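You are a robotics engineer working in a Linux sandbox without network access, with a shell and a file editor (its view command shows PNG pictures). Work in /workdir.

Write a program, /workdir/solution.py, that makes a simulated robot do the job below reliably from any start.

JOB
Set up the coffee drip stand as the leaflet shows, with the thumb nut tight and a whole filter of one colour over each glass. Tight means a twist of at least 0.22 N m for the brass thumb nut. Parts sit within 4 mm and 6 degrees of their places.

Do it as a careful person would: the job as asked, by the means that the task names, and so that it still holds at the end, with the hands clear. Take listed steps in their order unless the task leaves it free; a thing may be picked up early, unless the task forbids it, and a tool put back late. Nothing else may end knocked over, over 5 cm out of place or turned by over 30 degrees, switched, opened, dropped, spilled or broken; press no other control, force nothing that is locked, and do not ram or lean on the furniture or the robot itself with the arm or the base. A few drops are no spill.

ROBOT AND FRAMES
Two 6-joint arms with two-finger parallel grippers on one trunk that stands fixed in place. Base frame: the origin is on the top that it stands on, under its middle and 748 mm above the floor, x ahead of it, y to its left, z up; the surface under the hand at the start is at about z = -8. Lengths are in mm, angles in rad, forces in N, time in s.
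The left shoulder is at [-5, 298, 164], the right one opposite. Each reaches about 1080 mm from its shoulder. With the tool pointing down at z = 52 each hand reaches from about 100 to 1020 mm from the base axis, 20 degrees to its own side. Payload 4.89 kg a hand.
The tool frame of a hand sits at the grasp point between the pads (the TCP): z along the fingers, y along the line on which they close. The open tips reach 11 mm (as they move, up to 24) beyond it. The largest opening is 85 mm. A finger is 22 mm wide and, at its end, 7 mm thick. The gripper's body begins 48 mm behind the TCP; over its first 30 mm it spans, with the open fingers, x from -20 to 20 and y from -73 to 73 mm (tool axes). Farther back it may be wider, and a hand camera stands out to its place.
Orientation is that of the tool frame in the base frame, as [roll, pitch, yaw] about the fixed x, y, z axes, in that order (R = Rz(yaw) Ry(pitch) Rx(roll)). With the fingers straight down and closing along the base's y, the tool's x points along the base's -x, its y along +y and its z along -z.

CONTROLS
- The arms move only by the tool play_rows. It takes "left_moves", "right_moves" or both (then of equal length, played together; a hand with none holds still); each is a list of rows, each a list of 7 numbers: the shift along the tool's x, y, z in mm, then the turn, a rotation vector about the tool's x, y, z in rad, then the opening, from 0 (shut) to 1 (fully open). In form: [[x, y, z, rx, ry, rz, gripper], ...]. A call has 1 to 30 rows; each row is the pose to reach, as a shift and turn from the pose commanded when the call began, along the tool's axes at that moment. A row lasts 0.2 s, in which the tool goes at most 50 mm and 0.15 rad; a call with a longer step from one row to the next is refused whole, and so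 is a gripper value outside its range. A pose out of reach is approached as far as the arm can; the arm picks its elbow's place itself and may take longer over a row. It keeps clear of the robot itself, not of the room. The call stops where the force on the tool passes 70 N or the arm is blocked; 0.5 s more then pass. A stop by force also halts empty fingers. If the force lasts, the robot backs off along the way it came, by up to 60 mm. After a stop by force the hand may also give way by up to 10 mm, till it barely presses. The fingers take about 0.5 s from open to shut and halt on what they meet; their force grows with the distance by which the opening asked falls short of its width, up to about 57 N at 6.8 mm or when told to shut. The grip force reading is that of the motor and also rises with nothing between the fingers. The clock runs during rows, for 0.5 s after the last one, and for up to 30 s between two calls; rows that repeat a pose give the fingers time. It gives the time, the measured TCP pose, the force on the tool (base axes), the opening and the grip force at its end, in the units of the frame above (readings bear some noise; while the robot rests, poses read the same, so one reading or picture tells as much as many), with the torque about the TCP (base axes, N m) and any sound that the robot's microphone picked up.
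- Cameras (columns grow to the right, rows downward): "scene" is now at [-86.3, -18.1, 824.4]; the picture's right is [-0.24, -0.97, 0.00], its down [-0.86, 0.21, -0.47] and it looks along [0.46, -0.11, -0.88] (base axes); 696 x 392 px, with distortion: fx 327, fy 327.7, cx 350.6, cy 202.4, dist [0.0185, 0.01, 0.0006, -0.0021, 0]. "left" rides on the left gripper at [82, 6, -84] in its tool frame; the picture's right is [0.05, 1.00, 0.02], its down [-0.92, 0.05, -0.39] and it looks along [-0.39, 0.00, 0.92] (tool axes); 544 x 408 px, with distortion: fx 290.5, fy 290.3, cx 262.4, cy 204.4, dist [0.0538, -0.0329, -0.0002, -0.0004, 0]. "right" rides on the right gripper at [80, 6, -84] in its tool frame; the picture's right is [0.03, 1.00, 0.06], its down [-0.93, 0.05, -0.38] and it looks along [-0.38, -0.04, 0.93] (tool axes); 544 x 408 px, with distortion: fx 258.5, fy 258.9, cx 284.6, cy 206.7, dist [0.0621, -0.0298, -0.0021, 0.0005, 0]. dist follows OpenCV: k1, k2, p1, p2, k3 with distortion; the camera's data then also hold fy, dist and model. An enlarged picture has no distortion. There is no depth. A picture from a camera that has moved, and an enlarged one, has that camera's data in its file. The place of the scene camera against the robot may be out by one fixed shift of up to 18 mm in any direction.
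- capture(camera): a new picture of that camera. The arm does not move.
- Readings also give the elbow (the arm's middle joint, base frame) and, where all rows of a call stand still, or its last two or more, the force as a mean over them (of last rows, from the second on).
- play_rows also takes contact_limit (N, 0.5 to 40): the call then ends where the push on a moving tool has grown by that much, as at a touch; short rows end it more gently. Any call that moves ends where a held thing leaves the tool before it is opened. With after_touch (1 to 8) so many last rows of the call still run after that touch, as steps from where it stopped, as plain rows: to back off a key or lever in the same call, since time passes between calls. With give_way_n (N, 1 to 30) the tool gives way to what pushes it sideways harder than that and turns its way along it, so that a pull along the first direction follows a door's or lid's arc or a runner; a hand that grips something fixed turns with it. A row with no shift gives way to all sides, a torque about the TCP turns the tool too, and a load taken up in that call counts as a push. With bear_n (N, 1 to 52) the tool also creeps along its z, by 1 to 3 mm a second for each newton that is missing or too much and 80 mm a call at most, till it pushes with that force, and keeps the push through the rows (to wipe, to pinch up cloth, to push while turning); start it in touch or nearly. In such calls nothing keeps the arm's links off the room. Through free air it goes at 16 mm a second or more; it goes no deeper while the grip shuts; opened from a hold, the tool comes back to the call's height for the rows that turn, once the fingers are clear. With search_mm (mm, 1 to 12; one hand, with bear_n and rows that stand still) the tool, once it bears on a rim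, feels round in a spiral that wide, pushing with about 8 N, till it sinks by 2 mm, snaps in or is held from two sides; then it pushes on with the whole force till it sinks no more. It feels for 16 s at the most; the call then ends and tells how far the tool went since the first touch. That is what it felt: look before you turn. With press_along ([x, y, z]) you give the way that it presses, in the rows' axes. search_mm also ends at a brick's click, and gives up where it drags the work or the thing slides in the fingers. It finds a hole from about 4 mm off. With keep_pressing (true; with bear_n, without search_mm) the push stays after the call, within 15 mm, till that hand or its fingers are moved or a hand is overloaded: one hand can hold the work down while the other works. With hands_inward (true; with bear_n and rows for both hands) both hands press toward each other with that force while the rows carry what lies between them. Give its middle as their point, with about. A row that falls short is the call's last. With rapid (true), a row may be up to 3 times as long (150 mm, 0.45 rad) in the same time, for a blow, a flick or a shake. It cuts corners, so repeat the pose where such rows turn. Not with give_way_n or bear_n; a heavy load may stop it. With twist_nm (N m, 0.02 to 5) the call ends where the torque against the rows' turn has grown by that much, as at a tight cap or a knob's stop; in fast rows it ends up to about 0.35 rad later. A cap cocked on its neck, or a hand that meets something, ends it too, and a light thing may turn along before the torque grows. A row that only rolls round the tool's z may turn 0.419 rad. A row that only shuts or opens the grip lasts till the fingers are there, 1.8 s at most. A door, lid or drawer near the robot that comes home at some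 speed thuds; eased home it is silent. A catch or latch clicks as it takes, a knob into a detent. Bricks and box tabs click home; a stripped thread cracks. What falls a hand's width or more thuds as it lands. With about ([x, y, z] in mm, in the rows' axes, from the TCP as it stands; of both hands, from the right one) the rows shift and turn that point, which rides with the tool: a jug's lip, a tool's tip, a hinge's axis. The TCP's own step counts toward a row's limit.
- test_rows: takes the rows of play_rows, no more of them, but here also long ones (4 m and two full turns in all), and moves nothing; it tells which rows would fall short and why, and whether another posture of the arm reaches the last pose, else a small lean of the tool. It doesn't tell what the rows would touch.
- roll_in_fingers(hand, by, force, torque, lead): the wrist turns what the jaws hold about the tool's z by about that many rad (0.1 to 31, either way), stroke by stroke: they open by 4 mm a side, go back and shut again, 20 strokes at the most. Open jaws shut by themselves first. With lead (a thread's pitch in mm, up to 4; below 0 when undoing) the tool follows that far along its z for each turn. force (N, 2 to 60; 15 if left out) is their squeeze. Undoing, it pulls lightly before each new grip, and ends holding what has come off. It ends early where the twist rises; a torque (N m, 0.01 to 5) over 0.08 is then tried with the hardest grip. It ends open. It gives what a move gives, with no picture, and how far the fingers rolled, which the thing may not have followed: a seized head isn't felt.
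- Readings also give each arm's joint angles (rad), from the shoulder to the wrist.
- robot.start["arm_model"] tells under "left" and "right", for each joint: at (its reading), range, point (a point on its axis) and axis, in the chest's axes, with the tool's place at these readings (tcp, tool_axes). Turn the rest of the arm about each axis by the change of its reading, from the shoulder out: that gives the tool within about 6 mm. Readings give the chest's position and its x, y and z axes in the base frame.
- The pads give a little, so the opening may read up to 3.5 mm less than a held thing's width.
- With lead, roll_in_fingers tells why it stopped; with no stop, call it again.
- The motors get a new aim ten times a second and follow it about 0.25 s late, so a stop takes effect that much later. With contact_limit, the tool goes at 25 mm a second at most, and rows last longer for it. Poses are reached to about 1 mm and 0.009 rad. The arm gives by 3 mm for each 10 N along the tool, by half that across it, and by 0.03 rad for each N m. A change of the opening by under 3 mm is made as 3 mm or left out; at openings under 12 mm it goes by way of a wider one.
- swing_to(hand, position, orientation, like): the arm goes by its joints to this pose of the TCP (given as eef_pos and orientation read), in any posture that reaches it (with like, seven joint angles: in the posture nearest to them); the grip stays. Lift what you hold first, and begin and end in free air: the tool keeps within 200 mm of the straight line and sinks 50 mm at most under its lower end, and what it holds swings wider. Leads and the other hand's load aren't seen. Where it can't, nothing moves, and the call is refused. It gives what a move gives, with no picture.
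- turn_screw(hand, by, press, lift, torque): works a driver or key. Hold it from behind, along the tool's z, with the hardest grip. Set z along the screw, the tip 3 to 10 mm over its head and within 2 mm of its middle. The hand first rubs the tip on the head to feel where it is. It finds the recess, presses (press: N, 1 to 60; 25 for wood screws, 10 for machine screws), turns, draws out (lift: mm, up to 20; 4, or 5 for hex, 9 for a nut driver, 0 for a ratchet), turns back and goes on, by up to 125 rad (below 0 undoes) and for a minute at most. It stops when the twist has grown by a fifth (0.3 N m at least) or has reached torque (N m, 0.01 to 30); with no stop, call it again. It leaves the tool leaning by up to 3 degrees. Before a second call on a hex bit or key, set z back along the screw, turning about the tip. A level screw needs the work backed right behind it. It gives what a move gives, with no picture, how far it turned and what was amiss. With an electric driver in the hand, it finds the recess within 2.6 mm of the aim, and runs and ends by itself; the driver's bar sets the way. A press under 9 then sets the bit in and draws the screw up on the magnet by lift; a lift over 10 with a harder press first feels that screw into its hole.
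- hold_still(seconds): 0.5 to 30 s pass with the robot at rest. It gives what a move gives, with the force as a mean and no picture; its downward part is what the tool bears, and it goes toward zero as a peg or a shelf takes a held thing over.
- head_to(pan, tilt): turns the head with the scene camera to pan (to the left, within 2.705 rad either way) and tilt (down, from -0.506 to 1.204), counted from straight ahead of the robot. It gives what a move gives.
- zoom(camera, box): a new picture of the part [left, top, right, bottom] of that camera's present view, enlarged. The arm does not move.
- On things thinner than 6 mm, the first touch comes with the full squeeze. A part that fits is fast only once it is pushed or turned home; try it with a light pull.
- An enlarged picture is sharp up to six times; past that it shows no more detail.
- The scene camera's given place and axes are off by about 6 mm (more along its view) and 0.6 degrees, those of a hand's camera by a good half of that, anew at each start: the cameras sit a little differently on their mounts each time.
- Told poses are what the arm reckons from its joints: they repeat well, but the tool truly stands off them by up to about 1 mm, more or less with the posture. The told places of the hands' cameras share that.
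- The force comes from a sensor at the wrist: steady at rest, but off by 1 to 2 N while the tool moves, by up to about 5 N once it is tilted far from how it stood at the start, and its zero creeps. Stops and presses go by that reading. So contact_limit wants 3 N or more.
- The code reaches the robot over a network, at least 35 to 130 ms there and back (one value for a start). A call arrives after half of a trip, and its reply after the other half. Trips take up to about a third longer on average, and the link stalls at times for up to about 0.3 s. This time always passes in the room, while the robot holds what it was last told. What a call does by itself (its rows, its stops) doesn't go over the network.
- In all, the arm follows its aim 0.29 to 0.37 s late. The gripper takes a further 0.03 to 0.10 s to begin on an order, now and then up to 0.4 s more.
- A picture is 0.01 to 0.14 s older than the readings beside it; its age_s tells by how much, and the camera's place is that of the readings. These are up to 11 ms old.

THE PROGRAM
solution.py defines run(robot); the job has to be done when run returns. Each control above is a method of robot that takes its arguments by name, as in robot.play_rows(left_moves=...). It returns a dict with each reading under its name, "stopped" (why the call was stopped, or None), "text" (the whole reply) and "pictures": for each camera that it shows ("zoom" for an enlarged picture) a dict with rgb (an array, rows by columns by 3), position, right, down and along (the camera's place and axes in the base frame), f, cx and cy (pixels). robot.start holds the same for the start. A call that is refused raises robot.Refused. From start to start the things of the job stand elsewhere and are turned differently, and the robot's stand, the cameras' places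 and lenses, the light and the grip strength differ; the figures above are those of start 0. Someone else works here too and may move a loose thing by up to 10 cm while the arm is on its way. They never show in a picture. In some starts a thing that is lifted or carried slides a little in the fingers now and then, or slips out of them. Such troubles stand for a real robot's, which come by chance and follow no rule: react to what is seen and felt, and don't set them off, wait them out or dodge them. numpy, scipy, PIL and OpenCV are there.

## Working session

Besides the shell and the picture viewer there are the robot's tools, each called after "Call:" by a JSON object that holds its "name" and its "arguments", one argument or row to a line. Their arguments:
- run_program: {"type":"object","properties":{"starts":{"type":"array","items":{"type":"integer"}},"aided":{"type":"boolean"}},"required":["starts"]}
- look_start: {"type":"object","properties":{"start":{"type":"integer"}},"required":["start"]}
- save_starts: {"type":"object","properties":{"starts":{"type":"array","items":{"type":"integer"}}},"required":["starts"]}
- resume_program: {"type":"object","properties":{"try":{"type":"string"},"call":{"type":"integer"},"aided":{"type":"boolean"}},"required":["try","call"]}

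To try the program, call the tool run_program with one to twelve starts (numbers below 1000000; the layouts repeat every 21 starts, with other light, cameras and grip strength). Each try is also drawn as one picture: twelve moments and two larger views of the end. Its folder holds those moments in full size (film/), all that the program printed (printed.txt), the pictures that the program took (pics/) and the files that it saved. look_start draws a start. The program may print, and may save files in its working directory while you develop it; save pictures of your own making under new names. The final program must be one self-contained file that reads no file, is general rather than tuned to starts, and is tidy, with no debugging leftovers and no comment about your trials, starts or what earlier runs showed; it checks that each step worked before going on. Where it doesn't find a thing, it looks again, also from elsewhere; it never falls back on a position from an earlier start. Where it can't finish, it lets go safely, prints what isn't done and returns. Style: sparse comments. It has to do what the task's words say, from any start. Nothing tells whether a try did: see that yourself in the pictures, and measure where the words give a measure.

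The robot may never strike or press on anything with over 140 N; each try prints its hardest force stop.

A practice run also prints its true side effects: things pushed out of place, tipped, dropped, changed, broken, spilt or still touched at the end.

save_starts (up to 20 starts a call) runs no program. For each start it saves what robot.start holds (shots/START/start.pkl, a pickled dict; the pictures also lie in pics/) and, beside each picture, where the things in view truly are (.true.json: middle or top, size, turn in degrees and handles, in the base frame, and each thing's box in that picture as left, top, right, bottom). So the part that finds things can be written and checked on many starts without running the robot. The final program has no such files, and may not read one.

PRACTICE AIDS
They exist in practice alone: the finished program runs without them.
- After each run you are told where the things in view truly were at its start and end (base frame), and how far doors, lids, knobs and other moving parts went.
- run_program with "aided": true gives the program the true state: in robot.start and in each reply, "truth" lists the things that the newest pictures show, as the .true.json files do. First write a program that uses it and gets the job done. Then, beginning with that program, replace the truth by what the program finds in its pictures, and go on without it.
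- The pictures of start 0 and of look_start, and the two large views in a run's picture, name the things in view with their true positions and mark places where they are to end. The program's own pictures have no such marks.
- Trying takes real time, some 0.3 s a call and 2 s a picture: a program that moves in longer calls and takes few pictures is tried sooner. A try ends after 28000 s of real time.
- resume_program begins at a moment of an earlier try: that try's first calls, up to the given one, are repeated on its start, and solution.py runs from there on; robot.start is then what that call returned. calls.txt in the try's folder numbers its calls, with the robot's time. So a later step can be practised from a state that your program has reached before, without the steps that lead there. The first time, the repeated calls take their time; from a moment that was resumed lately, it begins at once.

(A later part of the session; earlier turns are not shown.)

```bash
cd /workdir; cat dev/p2_vision.py
```

```text
# ---------------------------------------------------------------- pictures

# Hue in degrees and saturation, each from and to.
COLOURS = {"red": (-25, 12, 0.48, 2), "wooden": (8, 31, 0.2, 0.72), "brass": (30, 64, 0.28, 2),
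           "green": (115, 171, 0.3, 2), "clear": (-99, 999, -1, 0.45)}

# How far a fit may shift (mm) and turn (rad) a thing about x, y and z, and change its scale.
SLIDING = (20, 20, 0.5, 1e-4, 1e-4, 0.2, 1e-5)
LOOSE = (20, 20, 5, 0.3, 0.3, 0.3, 1e-5)
HELD = (3, 3, 3, 0.05, 0.05, 0.05, 1e-5)
UNMEASURED = (20, 20, 10, 1e-4, 1e-4, 0.2, 0.06)

TABLE_SPOTS = np.array([(x, y, 0) for x in range(100, 520, 20) for y in range(-460, 461, 20)])
SEARCH_SPOTS = np.array([(x, y, 0) for x in range(-60, 600, 100) for y in range(-750, 751, 100)])
WHOLE = (0, 0, 1, 1)

# Scores from which a sighting is worth a closer look, and from which it is believed.
FAINT, SURE = 0.3, 0.48
Sighting = namedtuple("Sighting", "score thing")


def likeliest(*sightings):
    return max(sightings, key=lambda found: found.score)


def camera_frame(picture):
    pose = np.eye(4)
    axes = np.column_stack([picture["right"], picture["down"], picture["along"]])
    pose[:3, :3] = Rotation.from_matrix(axes).as_matrix()
    pose[:3, 3] = picture["position"]
    return pose


def patch_of(reach, step):
    marks = np.arange(-reach, reach + 1, step)
    return np.array([(x, y, 0) for x in marks for y in marks])


def sample(image, pixels):
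    pixels = np.float32(pixels)
    return cv2.remap(image, pixels[..., 0], pixels[..., 1], cv2.INTER_LINEAR)


def doubled(directions):
    """Directions in the picture with their angle doubled, so that opposite ones are alike."""
    x, y = directions[..., 0], directions[..., 1]
    return np.stack([x * x - y * y, 2 * x * y], -1)


class Camera:
    def __init__(self, robot, name, picture, carrier):
        self.robot, self.name = robot, name
        self.mount = inverse(carrier) @ camera_frame(picture)
        self.focal, self.centre = picture["f"], np.array([picture["cx"], picture["cy"]])
        self.size = np.array(picture["rgb"].shape[1::-1])
        self.correction = np.eye(4)
        self.table_colours = np.full((1, 3), 128.0)

    def view(self, carrier, points=None, box=None, balls=None):
        """An enlarged picture of the points, or of a box given in shares of the whole view."""
        if box is None:
            local = apply(inverse(carrier @ self.mount), points)
            pixels = self.centre + self.focal * local[:, :2] / np.maximum(local[:, 2:], 20)
            low = np.clip(pixels.min(0) - 12, 0, self.size - 80)
            high = np.clip(pixels.max(0) + 12, low + 80, self.size)
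        else:
            low, high = np.reshape(box, (2, 2)) * self.size
        reply = self.robot.zoom(camera=self.name, box=[int(v) for v in (*low, *high)])
        return self.develop(reply["pictures"]["zoom"], balls)

    def develop(self, picture, balls):
        centre = np.array([picture["cx"], picture["cy"]]) - 0.5
        view = View(self, np.asarray(picture["rgb"]), camera_frame(picture), picture["f"], centre, balls)
        columns, rows = view.project(TABLE_SPOTS[view.shows(TABLE_SPOTS)]).astype(int).T
        self.table_colours = np.vstack([self.table_colours, view.rgb[rows, columns]])
        return view

    def white(self):
        brightness = self.table_colours.min(1)
        return np.median(self.table_colours[brightness >= np.percentile(brightness, 65)], axis=0)


class View:
    def __init__(self, camera, rgb, told, focal, centre, balls):
        self.camera, self.rgb, self.told = camera, rgb, told
        self.focal, self.centre, self.balls = focal, centre, balls
        self.masks = {}

    @property
    def pose(self):
        return self.told @ self.camera.correction

    @property
    def eye(self):
        return self.pose[:3, 3]

    def project(self, points):
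        local = (points - self.eye) @ self.pose[:3, :3]
        return self.centre + self.focal * local[..., :2] / np.maximum(local[..., 2:], 1)

    def rays(self, pixels):
        flat = (pixels - self.centre) / self.focal
        return flat @ self.pose[:3, :2].T + self.pose[:3, 2]

    def at_height(self, pixels, height):
        rays = self.rays(pixels)
        return self.eye + rays * (height - self.eye[2]) / rays[..., 2:]

    def grain(self, points):
        """Millimetres to a pixel at the points."""
        return np.maximum((points - self.eye) @ self.pose[:3, 2], 1) / self.focal

    def shows(self, points, others=()):
        """Which points lie in the picture, hidden neither by the hand nor by other things."""
        pixels = self.project(points)
        shown = np.all((pixels > 2) & (pixels < np.array(self.rgb.shape[1::-1]) - 3), axis=1)
        if self.balls is not None:
            centres = self.balls[:, :3] - self.eye
            along = unit(points - self.eye) @ centres.T
            passing = dot(centres, centres) - along ** 2 < self.balls[:, 3] ** 2
            shown &= ~np.any(passing & (along > 40) & (along < norm(points - self.eye)[:, None]), axis=1)
        for other in others:
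            shown[shown] = other.stuff_before(self.eye, points[shown] + 0.7 * UP) == VOID
        return shown

    @cached_property
    def halved(self):
        return View(self.camera, cv2.pyrDown(self.rgb), self.told, self.focal / 2, self.centre / 2, self.balls)

    def coarsened(self, point, grain):
        fine = self.grain(point) * 1.5 < grain and len(self.rgb) > 50
        return self.halved.coarsened(point, grain) if fine else self

    @cached_property
    def contrast(self):
        """Each pixel's squared gradient, with its direction doubled."""
        levels = np.log(cv2.GaussianBlur(np.float32(self.rgb), (0, 0), 0.8) + 40)
        slopes = np.stack([cv2.Scharr(levels, -1, *order, scale=1 / 32) for order in ((1, 0), (0, 1))], -1)
        return doubled(slopes).sum(2)

    def mask(self, colour):
        """1 where the picture has the colour, -1 where it has another, 0 where shade or glare hides it."""
        if colour not in self.masks:
            balanced = np.float32(cv2.GaussianBlur(self.rgb, (0, 0), 0.8) / self.camera.white())
            hue, saturation, value = cv2.split(cv2.cvtColor(balanced, cv2.COLOR_RGB2HSV))
            hue = (hue + 60) % 360 - 60
            first, last, palest, deepest = COLOURS[colour]
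            inside = np.min([(hue - first) / 5, (last - hue) / 5, (saturation - palest) / 0.1,
                             (deepest - saturation) / 0.1], axis=0)
            lit = np.clip((value - 0.06) / 0.16, 0, 1) * ((inside > 0) | (value < 1.2))
            self.masks[colour] = np.clip(2 * inside, -1, 1) * lit
        return self.masks[colour]

    def tint(self, colour, points):
        return sample(self.mask(colour), self.project(points)[None])[0]

    def outline(self, thing, others):
        """The thing's edges that this view shows."""
        points, along = thing.edges(self.eye)
        shown = self.shows(apply(thing.pose, thing.scale * points), others)
        return points[shown], along[shown]

    def trace(self, thing, outline, offset=0):
        """An outline's points in the room and in the picture, their normals there, and their weights."""
        points = apply(thing.pose, thing.scale * outline[0]) + offset
        pixels = self.project(points)
        along = self.project(points + outline[1] @ thing.pose[:3, :3].T) - pixels
        return points, pixels, unit(along)[:, ::-1] * (1, -1), np.minimum(norm(along) * self.grain(points), 1)

    def nearest_edges(self, pixels, normals, spread):
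        """How far along each normal the likeliest edge lies, in pixels, and how distinct it is."""
        reach = int(2.5 * spread) + 2
        steps = np.arange(-reach, reach + 1)
        profiles = sample(self.contrast, pixels[:, None] + steps[:, None] * normals[:, None])
        profiles = np.sqrt(np.maximum(dot(profiles, doubled(normals)[:, None]), 0))
        before, peak, after = profiles[:, :-2], profiles[:, 1:-1], profiles[:, 2:]
        places = steps[1:-1] + 0.5 * (after - before) / np.maximum(2 * peak - before - after, 1e-6)
        distinct = (peak >= np.maximum(before, after)) * peak ** 2 / (peak ** 2 + 0.04 ** 2)
        best = np.arange(len(pixels)), np.argmax(distinct * np.exp(-0.5 * (places / spread) ** 2), axis=1)
        return np.clip(places[best], -reach, reach), distinct[best]


def colour_probes(view, thing, pixels, normals, others):
    """Pixels beside an outline, weighted up where the thing's colour is due and down where it is not."""
    beside = max(2.5, 1.6 / view.grain(thing.middle))
    probes = np.vstack([pixels[::2] + beside * normals[::2], pixels[1::2] - beside * normals[1::2]])
    far = view.eye + 3000 * view.rays(probes)
    stuff = thing.stuff_before(view.eye, far)
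    plain = view.shows(far, [other for other in others if other.colour == thing.colour])
    due, dark = stuff == BODY, (stuff == DARK) & plain
    outside = (stuff == VOID) & plain & (thing.colour != "clear")
    return probes, due / max(due.sum(), 1) - outside / max(outside.sum(), 10) - dark / max(2 * dark.sum(), 10)


def match(thing, view, reach, others=(), taken=()):
    """Slides a thing sideways, by up to the reach, to where its outline and colour suit the view best."""
    middle = thing.middle
    view = view.coarsened(middle, max(1.3, thing.radius / 30))
    _, pixels, normals, weights = view.trace(thing, view.outline(thing, others))
    if len(pixels) < 15:
        return Sighting(0.0, thing)
    probes, shares = colour_probes(view, thing, pixels, normals, others)
    pixels, probes = np.rint(pixels).astype(int), np.rint(probes).astype(int)
    low, high = (extreme(np.vstack([pixels, probes]), axis=0) for extreme in (np.min, np.max))
    template = np.zeros((*(high - low + 1)[::-1], 3), np.float32)
    np.add.at(template[..., :2], tuple((pixels - low).T[::-1]), doubled(normals) * (weights / weights.sum())[:, None])
    np.add.at(template[..., 2], tuple((probes - low).T[::-1]), shares / 2)
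    margin = int(reach / view.grain(middle))
    grid = np.dstack(np.meshgrid(*(np.arange(a - margin, b + margin + 1) for a, b in zip(low, high))))
    contrast = sample(view.contrast, grid)
    patch = np.dstack([contrast / (norm(contrast)[..., None] + 0.05 ** 2), sample(view.mask(thing.colour), grid)])
    scores = cv2.matchTemplate(patch, template, cv2.TM_CCORR)
    for other in taken:
        centre = view.project(other.middle) - view.project(middle) + margin
        cv2.circle(scores, [int(v) for v in centre], int(25 / view.grain(middle)), -1, cv2.FILLED)
    _, score, _, place = cv2.minMaxLoc(scores)
    offset = view.at_height(view.project(middle) + place - margin, middle[2]) - middle
    return Sighting(score / 2, thing.moved(offset=offset))


def agreement(thing, view, others):
    """How well a view bears out a thing's outline and colour, from 0 to 1."""
    view = view.coarsened(thing.middle, 0.3)
    _, pixels, normals, weights = view.trace(thing, view.outline(thing, others))
    if len(pixels) < 15:
        return 0.0
    spread = max(1.0, 0.6 / view.grain(thing.middle))
    misses, distinct = view.nearest_edges(pixels, normals, spread)
    probes, shares = colour_probes(view, thing, pixels, normals, others)
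    votes = sample(view.mask(thing.colour), probes[None])[0] * shares
    colour = min(1 + votes[votes < 0].sum(), 4 * votes[(shares > 0) & (votes > 0)].sum())
    edges = np.average(distinct * np.exp(-0.5 * (misses / spread) ** 2), weights=weights)
    agreement.last = edges, colour  # DEV
    return edges * np.clip(1.5 * colour - 0.2, 0, 1)


def fit(thing, views, freedom, others=(), reach=6, cameras=()):
    """Draws a thing's edges onto those in the views, and with that corrects the mounts of any cameras given.

    Each view may also be out by a small offset of its own, which starts from a match within the reach.
    """
    start, middle = thing, thing.middle
    matches = {view: match(thing, view, reach, others) for view in views if view.shows(thing.hull()).mean() > 0.3}
    least = max([0.1] + [0.6 * found.score for found in matches.values()])
    views = [view for view, found in matches.items() if found.score > least]
    if not views:
        return Sighting(0.0, thing)
    corrections = [camera.correction for camera in cameras]
    doubts = np.r_[freedom, [0.5] * 3 * len(views), [4, 4, 7, 0.007, 0.007, 0.007] * len(cameras)]
    values = np.zeros(len(doubts))
    first_mount = 7 + 3 * len(views)
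    offsets, mounts = values[7:first_mount].reshape(-1, 3), values[first_mount:].reshape(-1, 6)
    offsets[:] = [matches[view].thing.middle - middle for view in views]
    for stage, spread in enumerate(np.geomspace(max(2.0, thing.radius / 25), 0.4, 9)):
        if stage % 4 == 0:
            outlines = [view.outline(thing.moved(offset=offset), others) for view, offset in zip(views, offsets)]
        stiffness, pull = np.diag(doubts ** -2.0), -values / doubts ** 2
        for k, view in enumerate(views):
            view = view.coarsened(middle, spread / 2)
            points, pixels, normals, weights = view.trace(thing, outlines[k], offsets[k])
            if not len(points):
                continue
            grain = view.grain(middle)
            misses, distinct = view.nearest_edges(pixels, normals, max(1.0, spread / grain))
            weights *= distinct / (1 + (misses / max(0.7, 0.7 * spread / grain)) ** 2) / (spread + grain) ** 2
            across = unit(np.cross(view.rays(pixels + normals[:, ::-1] * (-1, 1)), points - view.eye))
            slopes = np.zeros((len(points), len(values)))
            slopes[:, :7] = np.c_[across, np.cross(points - thing.middle, across),
                                  dot(points - thing.pose[:3, 3], across)]
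            slopes[:, 7 + 3 * k:10 + 3 * k] = across
            if view.camera in cameras:
                column = first_mount + 6 * cameras.index(view.camera)
                moves = np.stack([across, np.cross(points - view.eye, across)], 1)
                slopes[:, column:column + 6] = -(moves @ view.pose[:3, :3]).reshape(-1, 6)
            stiffness += slopes.T * weights @ slopes
            pull += slopes.T @ (weights * misses * view.grain(points))
        values += np.linalg.solve(stiffness, pull)
        thing = start.moved(values[3:6], values[:3])
        thing.scale *= 1 + values[6]
        for camera, correction, mount in zip(cameras, corrections, mounts):
            camera.correction = correction @ frame(mount[3:], mount[:3])
    scores = [agreement(thing.moved(offset=offset), view, others) / (1 + (norm(offset) / 5) ** 4)
              for view, offset in zip(views, offsets)]
    fit.last = views, offsets, scores  # DEV
    return Sighting(np.mean(scores) / (1 + (values[2] / 18) ** 4), thing)


def refine(thing, views, freedom, others=()):
    """The best of several fits that begin at and about a thing's supposed pose."""
    found = likeliest(*(fit(thing, views, freedom, others, reach) for reach in (0, 6)))
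    if found.score > 0.75:
        return found
    starts = [thing.moved(offset=2.5 * way) for way in ring(5)]
    if freedom in (LOOSE, HELD):
        starts += [found.thing.moved(0.25 * way) for way in ring(5)]
    return likeliest(found, *(fit(start, views, freedom, others, 0) for start in starts))


def search(thing, views, spots, stances, freedom, others=(), reach=8):
    """The best sighting of a thing that rests, in one of the stances, in the 100 mm square about any of the spots."""
    screens = [other for other in others if other.kind in ("leaflet", "base")]
    around = thing.at(stances[0]).middle + patch_of(np.clip(thing.radius + 20, 55, 100), 6)
    matches = []
    for view in views:
        for spot in spots[view.shows(spots)]:
            if np.sum(view.tint(thing.colour, spot + around) > 0.3) > thing.radius / 4:
                matches += [match(thing.at(shift(*spot) @ pose), view, 72, screens, others) for pose in stances]
    tried = []
    for score, found in sorted(matches, key=lambda found: -found.score):
        if score > 0.25 and len(tried) < 5 and sum(norm(found.middle - t.middle) < 25 for t in tried) < 2:
            tried.append(found)
    sightings = [fit(found, [view for view in views if view.shows(found.hull()).mean() > 0.8], freedom, screens, reach)
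                 for found in tried]
    sightings = [found for found in sightings
                 if all(other.distance(found.thing.hull()).min() > -8 for other in others)]
    search.last = len(matches), sightings  # DEV
    return likeliest(Sighting(0.0, thing), *sightings)
```

```bash
cd /workdir; cat dev/p3_arm.py
```

```text
# ---------------------------------------------------------------- arms

UPPER_ARM, FOREARM, WRIST_OFFSET, KNUCKLE, TOOL = 425, 392, 134, 100, 242
SHOULDER_RADIUS = 90
WIDEST = 85.0
TWIST_RANGE = 2.9


def tip_reach(opening):
    """How far the fingertips reach beyond the TCP."""
    return np.sqrt(57.15 ** 2 - (opening / 2 - 5) ** 2) - 33.1


def hand_balls(opening):
    """The hand as rows of x, y, z and radius in the tool frame."""
    half, tip = opening / 2, tip_reach(opening)
    finger = [(x, half + 3.5, tip - 3.5, 4) for x in (-7.5, 0, 7.5)]
    finger += [(x, half + 7 + k * k / 2, tip - 13 - 9 * k, 7.5 + k) for x in (-4, 4) for k in range(4)]
    finger += [(x, half + 9, tip - 46, 10) for x in (-10, 10)]
    finger += list(np.linspace((0, half + 23, tip - 55, 14), (0, 57, -68 - 0.28 * opening, 14), 4))
    finger += [(0, 18, -72, 22)]
    body = [(0, 0, z, 42) for z in (-125, -160, -200)]
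    body += [(0, 0, -TOOL, 58), (82, 0, -103, 25), (55, 0, -115, 14), (-42, 0, -106, 26)]
    return np.vstack([finger, np.multiply(finger, (1, -1, 1, 1)), body])


def straight(start, end, count=24):
    change = inverse(start) @ end
    turn = turn_of(change)
    return np.array([start @ frame(turn * k, change[:3, 3] * k) for k in np.linspace(0, 1, count)])


def paced(path, step):
    """Poses for successive rows along a path, easing in and out."""
    changes = inverse(path[:-1]) @ path[1:]
    turns = turn_of(changes)
    costs = np.maximum(norm(changes[:, :3, 3]) / step, norm(turns) / min(0.135, step / 150))
    marks = np.r_[0, np.cumsum(costs + 1e-9)]
    count = int(np.ceil(marks[-1])) + 1
    speeds = np.r_[0.5, np.ones(count - 2), 0.5]
    places = np.interp(np.cumsum(speeds) / speeds.sum() * marks[-1], marks, np.arange(len(path)))
    poses = []
    for place in places:
        k = min(int(place), len(changes) - 1)
        poses.append(path[k] @ frame(turns[k] * (place - k), changes[k, :3, 3] * (place - k)))
    return np.array(poses)


class Arm:
    def __init__(self, robot, side):
        self.robot, self.side = robot, side
        self.sign = 1 if side == "left" else -1
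        start = robot.start
        self.foot = np.add(start["chest position"], start["arm_model"][side]["point"][0])
        self.read(start)
        self.opening = min(self.gap, WIDEST)
        self.load = self.hold = self.taken_at = None
        self.camera = Camera(robot, side, start["pictures"][side], self.pose)
        self.calibrated = False

    def read(self, reply):
        turn = Rotation.from_euler("xyz", reply[f"{self.side}_orientation"]).as_rotvec()
        self.pose = frame(turn, reply[f"{self.side}_eef_pos"])
        self.gap = reply[f"{self.side}_finger_gap"]
        self.squeeze = reply[f"{self.side}_finger_force"]
        self.force = np.array(reply[f"{self.side}_force"])
        self.torque = np.array(reply[f"{self.side}_wrist_torque"])

    def posture(self, poses):
        """For tool poses: the margin to the limits of reach, the wrist's twist and balls round the links."""
        tcp, axis, back = poses[:, :3, 3] - self.foot, poses[:, :3, 2], poses[:, :3, 0]
        wrist = tcp - TOOL * axis
        radius = norm(wrist[:, :2])
        azimuth = np.arctan2(wrist[:, 1], wrist[:, 0])
        azimuth += self.sign * np.arcsin(np.minimum(WRIST_OFFSET / radius, 1))
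        ahead = np.c_[np.cos(azimuth), np.sin(azimuth), 0 * azimuth]
        across = np.cross(UP, ahead)
        inward = -self.sign * across
        knuckle = unit(np.cross(axis, across))
        twist = np.arctan2(dot(np.cross(knuckle, back), axis), -dot(knuckle, back))
        joint = wrist - KNUCKLE * knuckle
        end = joint - WRIST_OFFSET * inward
        span = norm(end)
        bend = np.clip((span ** 2 + UPPER_ARM ** 2 - FOREARM ** 2) / (2 * span * UPPER_ARM), -1, 1)
        rise = np.arctan2(end[:, 2], dot(end, ahead)) + np.arccos(bend)
        elbow = UPPER_ARM * (np.cos(rise)[:, None] * ahead + np.sin(rise)[:, None] * UP)

        def from_shoulder(point):
            return norm(point - np.clip(dot(point, inward), 0, 140)[:, None] * inward)

        margin = np.min([span - 162, 795 - span, radius - 215, 100 * (TWIST_RANGE - abs(twist)),
                         100 * (2.8 - abs(azimuth)), 200 * (0.85 - abs(dot(axis, across))),
                         from_shoulder(tcp - 60 * axis) - 158,
                         from_shoulder(tcp + 85 * back - 100 * axis) - 105], axis=0)
        links = [joint] + [end + k * (elbow - end) for k in (0, 0.2, 0.4, 0.7, 1)]
        links += [elbow + WRIST_OFFSET * inward, WRIST_OFFSET * inward]
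        return margin, twist, np.stack(links, 1) + self.foot

    def twist(self, pose):
        return self.posture(pose[None])[1][0]

    def limbs(self):
        """The upper arm, the forearm and the hand, as things for the other arm to keep off."""
        links = self.posture(self.pose[None])[2][0]
        spans = (links[7], links[6]), (links[5], links[1]), apply(self.pose, [(0, 0, -40), (0, 0, -TOOL)])
        return [Thing("link", pose=frame(swing(UP, unit(b - a)), a), shape=[Slab(-65, norm(b - a) + 65, 88, 88)])
                for a, b in spans]

    def clearance(self, poses, things, opening, with_load=True):
        """Least distance from the arm to the things, for each pose."""
        balls = hand_balls(opening)
        if self.load and with_load:
            balls = np.vstack([balls, np.pad(self.load.hull(self.hold), ((0, 0), (0, 1)))])
        links = self.posture(poses)[2]
        centres = np.einsum("nij,kj->nki", poses[:, :3, :3], balls[:, :3]) + poses[:, None, :3, 3]
        centres = np.concatenate([centres, links[:, :-1]], 1)
        radii = np.r_[balls[:, 3], np.full(links.shape[1] - 1, 58)]
        gaps = np.full(centres.shape[:2], 100.0)
        for thing in things:
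            near = norm(centres - thing.middle) - radii < 1.6 * thing.radius + thing.height / 2 + 50
            gaps[near] = np.minimum(gaps[near], thing.distance(centres[near]) - radii[near.nonzero()[1]])
            # The shoulder sweeps so low round the foot that it can meet a tall part.
            if thing.kind in GRIPS and thing.hull()[:, 2].max() > self.foot[2] - SHOULDER_RADIUS:
                beside = norm(links[:, -1, :2] - thing.middle[:2]) - thing.radius - SHOULDER_RADIUS / 2
                gaps = np.minimum(gaps, beside[:, None])
        return gaps.min(1)

    def send(self, changes, **options):
        """Plays rows of shifts and turns at the present opening. Returns why that ended early, or None."""
        rows = np.c_[changes, np.full(len(changes), self.opening / WIDEST)].tolist()
        try:
            reply = self.robot.play_rows(**{f"{self.side}_moves": rows}, **options)
        except self.robot.Refused as refusal:
            raise Trouble(f"the {self.side} arm refused a move: {refusal}") from refusal
        self.read(reply)
        return reply["stopped"]

    def is_off(self, pose, distance, angle):
        error = inverse(pose) @ self.pose
        return norm(error[:3, 3]) > distance or norm(turn_of(error)) > angle

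    def play(self, poses, **options):
        """Goes through poses, one a row. Returns whether a touch ended that, if it was asked to feel for one."""
        while len(poses):
            changes = inverse(self.pose) @ poses[:30]
            turns = turn_of(changes)
            count = int(np.argmax(np.r_[norm(turns[:-1]) > 2.9, True])) + 1
            stop = self.send(np.c_[changes[:, :3, 3], turns][:count], **options)
            if stop and "contact_limit" in options:
                return True
            if not stop and self.is_off(poses[count - 1], 5, 0.012):
                stop = self.send(np.zeros((1, 6)))
            if stop or self.is_off(poses[count - 1], 15, 0.06):
                raise Trouble(f"the {self.side} arm did not get there: {stop or 'it fell short'}")
            poses = poses[count:]
        return False

    def line(self, goal, step=25.0, **options):
        return self.play(paced(straight(self.pose, goal), step), **options)

    def rise(self, height, step=25.0):
        self.line(shift(0, 0, height) @ self.pose, step)

    def roll(self, angle, step, **options):
        count = int(abs(angle) / step) + 1
        return self.send(np.outer(np.arange(1, count + 1), [0, 0, 0, 0, 0, angle / count]), **options)

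    def open_to(self, opening):
        self.opening = float(np.clip(opening, 0, WIDEST))
        self.send(np.zeros((1, 6)))

    def holds(self, width):
        return self.squeeze > 6 and abs(self.gap + 1 - width) < 3

    def polar(self, pose):
        """A pose as the wrist's bearing and distance from the foot, the height, the lean and the twist."""
        wrist = apply(pose, (0, 0, -TOOL)) - self.foot
        bearing = np.arctan2(wrist[1], wrist[0])
        level = spin(-bearing) @ pose @ DOWN
        lean = swing(UP, level[:3, 2])
        about = self.twist(pose) + 0.4 * self.sign
        twist = about + wrap(heading_of(frame(-lean) @ level) - about)
        return np.array([bearing, norm(wrist[:2]), pose[2, 3], lean[0], lean[1], twist])

    def from_polar(self, values):
        bearing, radius, height, lean_x, lean_y, twist = values
        pose = spin(bearing) @ frame((lean_x, lean_y, 0), (radius, 0, 0)) @ spin(twist) @ DOWN
        pose[:3, 3] += self.foot + TOOL * pose[:3, 2]
        pose[2, 3] = height
        return pose

    def route(self, goal, things, opening):
        """The lowest way round the foot to a pose that keeps clear of the things, or None."""
        ends = self.polar(self.pose), self.polar(goal)
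        best, best_slack = None, -12.0
        for height in np.arange(min(ends[0][2], ends[1][2]), 480, 30):
            for ring in ((0, 2000), (340, 680)):
                vias = [np.r_[end[0], np.clip(end[1], *ring), max(end[2], height), end[3:]] for end in ends]
                values = np.vstack([np.linspace(ends[0], vias[0], 10), np.linspace(*vias, 45),
                                    np.linspace(vias[1], ends[1], 10)])
                path = np.array([self.from_polar(v) for v in values])
                margin = self.posture(path)[0]
                if margin.min() < min(0, margin[0], margin[-1]) - 3:
                    continue
                gaps = self.clearance(path, things, opening)
                wanted = np.min([gaps[k] - 3 + 0.15 * norm(path[:, :3, 3] - path[k, :3, 3])
                                 for k in (0, -1)], axis=0)
                slack = np.min(gaps - np.minimum(wanted, 25))
                if slack >= 0:
                    return path
                if slack > best_slack:
                    best, best_slack = path, slack
        return best

    def travel(self, goals, things, opening=None):
        """Goes to the first of the goals to which there is a clear way."""
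        opening = self.opening if opening is None else min(opening, WIDEST)
        for goal in goals:
            path = self.route(goal, things, max(opening, self.gap))
            if path is not None:
                self.opening = opening
                self.play(paced(path, 36.0 if self.load else 44.0))
                return
        raise NoWay(f"there is no clear way for the {self.side} arm")

    def look(self, points=None, box=None):
        balls = hand_balls(self.gap)
        balls[:, :3] = apply(self.pose, balls[:, :3])
        return self.camera.view(self.pose, points, box, balls)
```

```bash
cd /workdir; sed -n 1,290p dev/p4_job.py
```

```text
# ---------------------------------------------------------------- the job

ATTEMPTS = 6
LEANS = (0, *(sign * lean for lean in (0.1, 0.2, 0.33, 0.46, 0.6, 0.8, 1.0, 1.25) for sign in (1, -1)))
PROBES = np.vstack([np.zeros(3), 1.2 * ring(5), -2.4 * ring(7), np.zeros(3)])

Grasp = namedtuple("Grasp", "merit arm pose opening")


def upright(place, heading, lean):
    return shift(*place) @ spin(heading) @ DOWN @ pitch(-lean)


def hover(poses):
    return shift(0, 0, 20) @ poses @ shift(0, 0, -45)


class Part(Thing):
    """A thing of the kit, which goes on its support at one end of the stand or in the middle."""

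    def __init__(self, kind, colour, support=None, side=0):
        super().__init__(kind, colour)
        self.support, self.side, self.seated = support, side, support is None

    @property
    def width(self):
        return GRIPS[self.kind].width * self.scale

    @property
    def headings(self):
        return circle(2 if self.shape[0].hx else 24)

    @property
    def seat(self):
        pose = self.support.pose @ shift((self.side - self.support.side) * SPAN * self.scale, 0, 0)
        beneath = SEATS[self.support.kind].height if self.support.support else 0
        return shift(0, 0, (SEATS[self.kind].height - beneath) * self.scale) @ pose

    def grip(self, heading, lean, height):
        """The tool's pose in the part's frame, with the fingertips at a height."""
        overlap = min(11, self.width / 3)
        pivot = height * self.scale + 3 + 8 * abs(np.sin(lean)) + (overlap - 3) * np.cos(lean)
        return upright((0, 0, pivot), heading, lean) @ shift(0, 0, overlap - tip_reach(self.width))

    def accept(self, sighting, least=SURE):
        note(self, sighting, least)  # DEV
        if sighting.score > least:
            self.pose = sighting.thing.pose
        return sighting.score > least


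class Job:
    def __init__(self, robot):
        self.robot = robot
        self.arms = [Arm(robot, side) for side in ("left", "right")]
        self.arm = min(self.arms, key=lambda arm: arm.sign * arm.pose[1, 3])
        self.fixtures = [Thing("trunk", pose=np.eye(4))]
        self.fixtures += [Thing("foot", pose=shift(*arm.foot[:2], 0)) for arm in self.arms]
        self.base = Part("base", "wooden")
        bridge = Part("bridge", "wooden", self.base)
        saucers = [Part("saucer", "green", bridge, 1), Part("saucer", "red", bridge, -1)]
        chambers = [Part("chamber", saucer.colour, saucer, saucer.side) for saucer in saucers]
        self.parts = [Part("glass", "clear", self.base, side) for side in (1, -1)]
        self.parts += [bridge, Part("nut", "brass", bridge), *saucers, *chambers]
        self.parts += [Part(kind, chamber.colour, chamber, chamber.side)
                       for kind in ("press", "lid") for chamber in chambers]
        self.scene, self.scene_views, self.hand_views, self.surveys = None, [], [], 0

    @property
    def table(self):
        return 0 if self.base.pose is None else self.base.pose[2, 3]

    def things(self, but=None):
        return [thing for thing in (*self.fixtures, self.base, *self.parts)
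                if thing.pose is not None and thing not in (but, self.arm.load)]

    # ------------------------------------------------------------ moving

    def obstacles(self, arm):
        return self.things() + [limb for other in self.arms if other is not arm for limb in other.limbs()]

    def park(self, arm):
        """Swings an arm out to its side, as far as there is a way."""
        if arm.sign * arm.pose[1, 3] < 750:
            goals = np.array([arm.from_polar([arm.sign * bearing, 520, 340, 0, 0, -0.3 * arm.sign])
                              for bearing in np.linspace(1.25, -1.25, 11)])
            obstacles = self.obstacles(arm)
            arm.travel(goals[arm.clearance(goals, obstacles, WIDEST) > 25], obstacles, WIDEST)

    def use(self, arm):
        for other in self.arms:
            if other is not arm:
                self.park(other)
        self.arm = arm

    def go_view(self, target, distance, lean, twist=None):
        """Brings the hand's camera before a target, as nearly as it can at the distance, lean and twist."""
        arm, obstacles = self.arm, self.obstacles(self.arm)
        past_load = arm.load is not None and arm.load.kind == "bridge"
        ray = np.array((-0.39, 0.33, 0.86) if past_load else (-0.2, 0, 0.98))
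        options = np.array([(farther, tipped, heading) for farther in (0, 60, 120)
                            for tipped in (0, -0.2, 0.2, 0.45) for heading in circle(24)])
        poses = np.array([upright(target, heading, lean + tipped)
                          @ shift(*-(arm.camera.mount[:3, 3] + (distance + farther) * ray))
                          for farther, tipped, heading in options])
        margins, twists, _ = arm.posture(poses)
        twist = arm.twist(arm.pose) / 2 if twist is None else twist
        order = np.argsort(options[:, 0] / 35 + 5 * abs(options[:, 1]) + abs(twists - twist))
        usable = (margins > 5) & (arm.clearance(poses, obstacles, arm.gap if arm.load else WIDEST) > 20)
        arm.travel(poses[order[usable[order]]][:40:5], obstacles, None if arm.load else WIDEST)

    # ------------------------------------------------------------ finding

    def survey(self):
        """Pictures of the whole table from the hands, turned differently each time, and then from the head."""
        self.hand_views = []
        for arm in sorted(self.arms, key=lambda arm: arm is not self.arm):
            self.use(arm)
            for x, y in ((120, -20), (310, 100), (310, 370), (300, 630)):
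                with suppress(NoWay):
                    self.go_view(np.array([x, arm.sign * y, 0]), 545, -0.39, (0, 1.2, -1.2)[self.surveys % 3])
                    self.hand_views += [arm.look(box=(left, 0, left + 0.66, 0.72)) for left in (0, 0.34)]
        self.surveys += 1
        self.park(self.arm)
        self.scene_views = [self.scene.view(np.eye(4), (x, y, 0) + patch_of(300, 600))
                            for x in (200, 600) for y in (-230, 230)]

    def find_glasses_by_feet(self):
        self.robot.head_to(pan=0.0, tilt=1.15)
        self.scene = Camera(self.robot, "scene", self.robot.capture(camera="scene")["pictures"]["scene"], np.eye(4))
        self.scene.view(np.eye(4), TABLE_SPOTS)
        feet = [arm.foot * (1, 1, 0) for arm in self.arms]
        views = [self.scene.view(np.eye(4), foot + patch_of(240, 480)) for foot in feet]
        spots = np.vstack([foot + patch_of(150, 100) for foot in feet])
        for glass in self.parts[:2]:
            glass.scale = 1.04
            found = search(glass, views, spots, glass.resting(0), UNMEASURED, self.things())
            glass.accept(found)
            glass.scale = found.thing.scale

    def read_leaflet(self):
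        """Notes where the leaflet stands. Returns 1 if it shows the green filter on the left, else -1."""
        stances = [spin(heading) @ shift(0, 0, 39) @ pitch(-1.08) @ spin(side * np.pi / 2)
                   for heading in np.linspace(-0.5, 0.5, 7) for side in (-1, 1)]
        spots = SEARCH_SPOTS + (400, 0, 0)
        found = search(Thing("panel", "green"), self.scene_views, spots, stances, UNMEASURED)
        for arm in self.arms:
            for y in (0, 300 * arm.sign):
                if found.score < 0.6:
                    with suppress(NoWay):
                        self.use(arm)
                        self.go_view(np.array([600, y, 40]), 500, 0.1)
                        found = search(found.thing, [arm.look(box=WHOLE)], spots, stances, UNMEASURED)
        if found.score < 0.6:
            raise Trouble("the leaflet was not found")
        left = np.sign(found.thing.pose[1, 0])
        heading = heading_of(found.thing.pose) - left * np.pi / 2
        pose = shift(*found.thing.middle[:2], 0) @ spin(heading) @ shift(*-PANEL_ON_LEAFLET[:2, 3], 0)
        self.fixtures.append(Thing("leaflet", pose=pose))
        print("leaflet", round(found.score, 2), left, pose[:2, 3].round())  # DEV
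        return left

    def stand(self):
        """The base with all that is seated on it, as one thing."""
        shape = list(self.base.shape)
        for part in self.parts:
            rise = SEATS[part.kind].height - THREAD * (part.kind == "nut")
            shape += [slab._replace(z0=slab.z0 + rise, z1=slab.z1 + rise, x=slab.x + part.side * SPAN,
                                    stuff=slab.stuff if part.colour == "wooden" or slab.stuff == VOID else TRIM)
                      for slab in part.shape if part.seated]
        return Thing("base", "wooden", self.base.pose, self.base.scale, shape)

    def move_stand(self, pose):
        change = pose @ inverse(self.base.pose)
        for part in (self.base, *self.parts):
            if part.seated:
                part.pose = change @ part.pose

    def refind_stand(self):
        stand = self.stand()
        stances = [spin(heading_of(stand.pose) + turn) for turn in np.linspace(-0.9, 0.9, 13)]
        for lean in (-0.2, 0.15, -0.45):
            self.go_view(self.base.middle, 400, lean)
            found = search(stand, [self.arm.look(box=WHOLE)], stand.pose[:3, 3] + patch_of(100, 100),
                           stances, UNMEASURED)
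            note(self.base, found, FAINT)  # DEV
            if found.score > FAINT:
                self.move_stand(shift(0, 0, self.table - found.thing.pose[2, 3]) @ found.thing.pose)
                return
        raise Trouble("the stand is not where it was")

    def calibrate(self, arm):
        """Corrects a hand's camera from all round the stand; the first to do so also measures the kit."""
        self.use(arm)
        freedom = SLIDING if any(other.calibrated for other in self.arms) else UNMEASURED
        for _ in range(3):
            stand, views = self.stand(), []
            for distance, lean, twist in ((380, -0.2, -2.6), (270, 0.25, -1.4), (330, -0.65, 0),
                                          (240, -0.2, 0.3), (380, 0.2, 1.5), (260, -0.2, 2.6)):
                self.go_view(self.base.middle - 25 * UP, distance, lean, twist)
                views.append(arm.look(stand.hull()))
            for reach in (20, 6):
                score, stand = fit(stand, views, freedom, self.fixtures, reach, [arm.camera])
            print("calibrated", arm.side, round(score, 2), round(stand.scale, 3), stand.pose[:3, 3].round(1))  # DEV
            if score > SURE and min(agreement(stand, view, self.fixtures) for view in views) > FAINT:
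                self.move_stand(stand.pose)
                for part in (self.base, *self.parts):
                    part.scale = stand.scale
                arm.calibrated = True
                return views
            arm.camera.correction = np.eye(4)
            self.refind_stand()
        raise Trouble(f"the {arm.side} camera could not measure the stand")

    def calibrate_arms(self):
        """Calibrates the arms that need it and can get to the stand. Returns their pictures."""
        views = []
        for arm in self.arms:
            if not arm.calibrated:
                with suppress(NoWay):
                    views += self.calibrate(arm)
        if not any(arm.calibrated for arm in self.arms):
            raise Trouble("neither arm can get to the stand")
        return views

    def lettering(self, pose, views):
        """How golden the front of the post looks, if the base has that pose."""
        points = apply(pose, self.base.scale * LABEL)
        facing = [view for view in views if unit(points[0] - view.eye) @ pose[:3, 1] > 0.15]
        return max((view.tint("brass", points).mean() for view in facing if view.shows(points).all()), default=-0.7)

    def seek(self, part, views, spots):
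        """The best sighting of a loose part, standing or toppled, about the spots."""
        spots = spots * (1, 1, 0) + (self.table + 3) * UP
        found = search(part, views, spots, part.resting(0), LOOSE, self.things(part))
        if found.score < SURE and part.kind in TOPPLED:
            toppled = search(part, views, spots, part.resting(TOPPLED[part.kind]), LOOSE, self.things(part))
            found = likeliest(found, toppled)
        return found

    def find_parts(self):
        calibrated = [arm.camera for arm in self.arms if arm.calibrated]
        views = [view for view in self.hand_views if view.camera in calibrated]
        for part in sorted(self.parts, key=lambda part: (part.colour == "clear", -part.radius)):
            if not part.seated:
                found = self.seek(part, views, SEARCH_SPOTS)
                if found.score < SURE:
                    found = likeliest(found, self.seek(part, self.scene_views, SEARCH_SPOTS))
                part.accept(found, FAINT)

    def inspect(self, part, lean, earlier=()):
        """Measures a part from close by, looking round for it if it has moved. Returns the pictures of it."""
        for tipped in (0, 0.3, -0.25, 0):
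            self.go_view(part.middle, 250, lean + tipped)
            views = [*earlier, self.arm.look(part.hull())]
            found = refine(part, views, LOOSE, self.things(part))
            if part.accept(found):
                return views
            earlier = ()
            around = self.seek(part, [self.arm.look(box=WHOLE)], part.middle + patch_of(150, 100))
            part.accept(likeliest(found, around), FAINT)
        if not part.seated:
            part.pose = None
        raise Trouble("it is not where it was")

    def is_still_there(self, part, freedom, others):
        """Whether a picture from where the hand is shows a part about where it was, which it measures anew."""
        return part.accept(refine(part, [self.arm.look(part.hull())], freedom, others), 0.4)

    def prepare(self):
        self.find_glasses_by_feet()
        for arm in self.arms:
            arm.rise(max(0, 340 - arm.pose[2, 3]), 44)
        while self.base.pose is None:
            if self.surveys == 3:
                raise Trouble("the stand's base was not found")
            self.survey()
            found = search(self.base, self.hand_views, SEARCH_SPOTS, self.base.resting(0), UNMEASURED, reach=15)
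            if self.base.accept(found, FAINT):
                self.base.scale = found.thing.scale
        green_left = self.read_leaflet()
        views = self.calibrate_arms()
        # Seen from the lettered front, the base's x runs to the right; from here on it points to the green end.
        turned = self.base.pose @ spin(np.pi)
        if green_left * (self.lettering(self.base.pose, views) - self.lettering(turned, views)) > 0:
            self.base.pose = turned
        self.find_parts()
        self.parts[:2] = sorted(self.parts[:2], key=lambda glass: np.inf if glass.pose is None else
```

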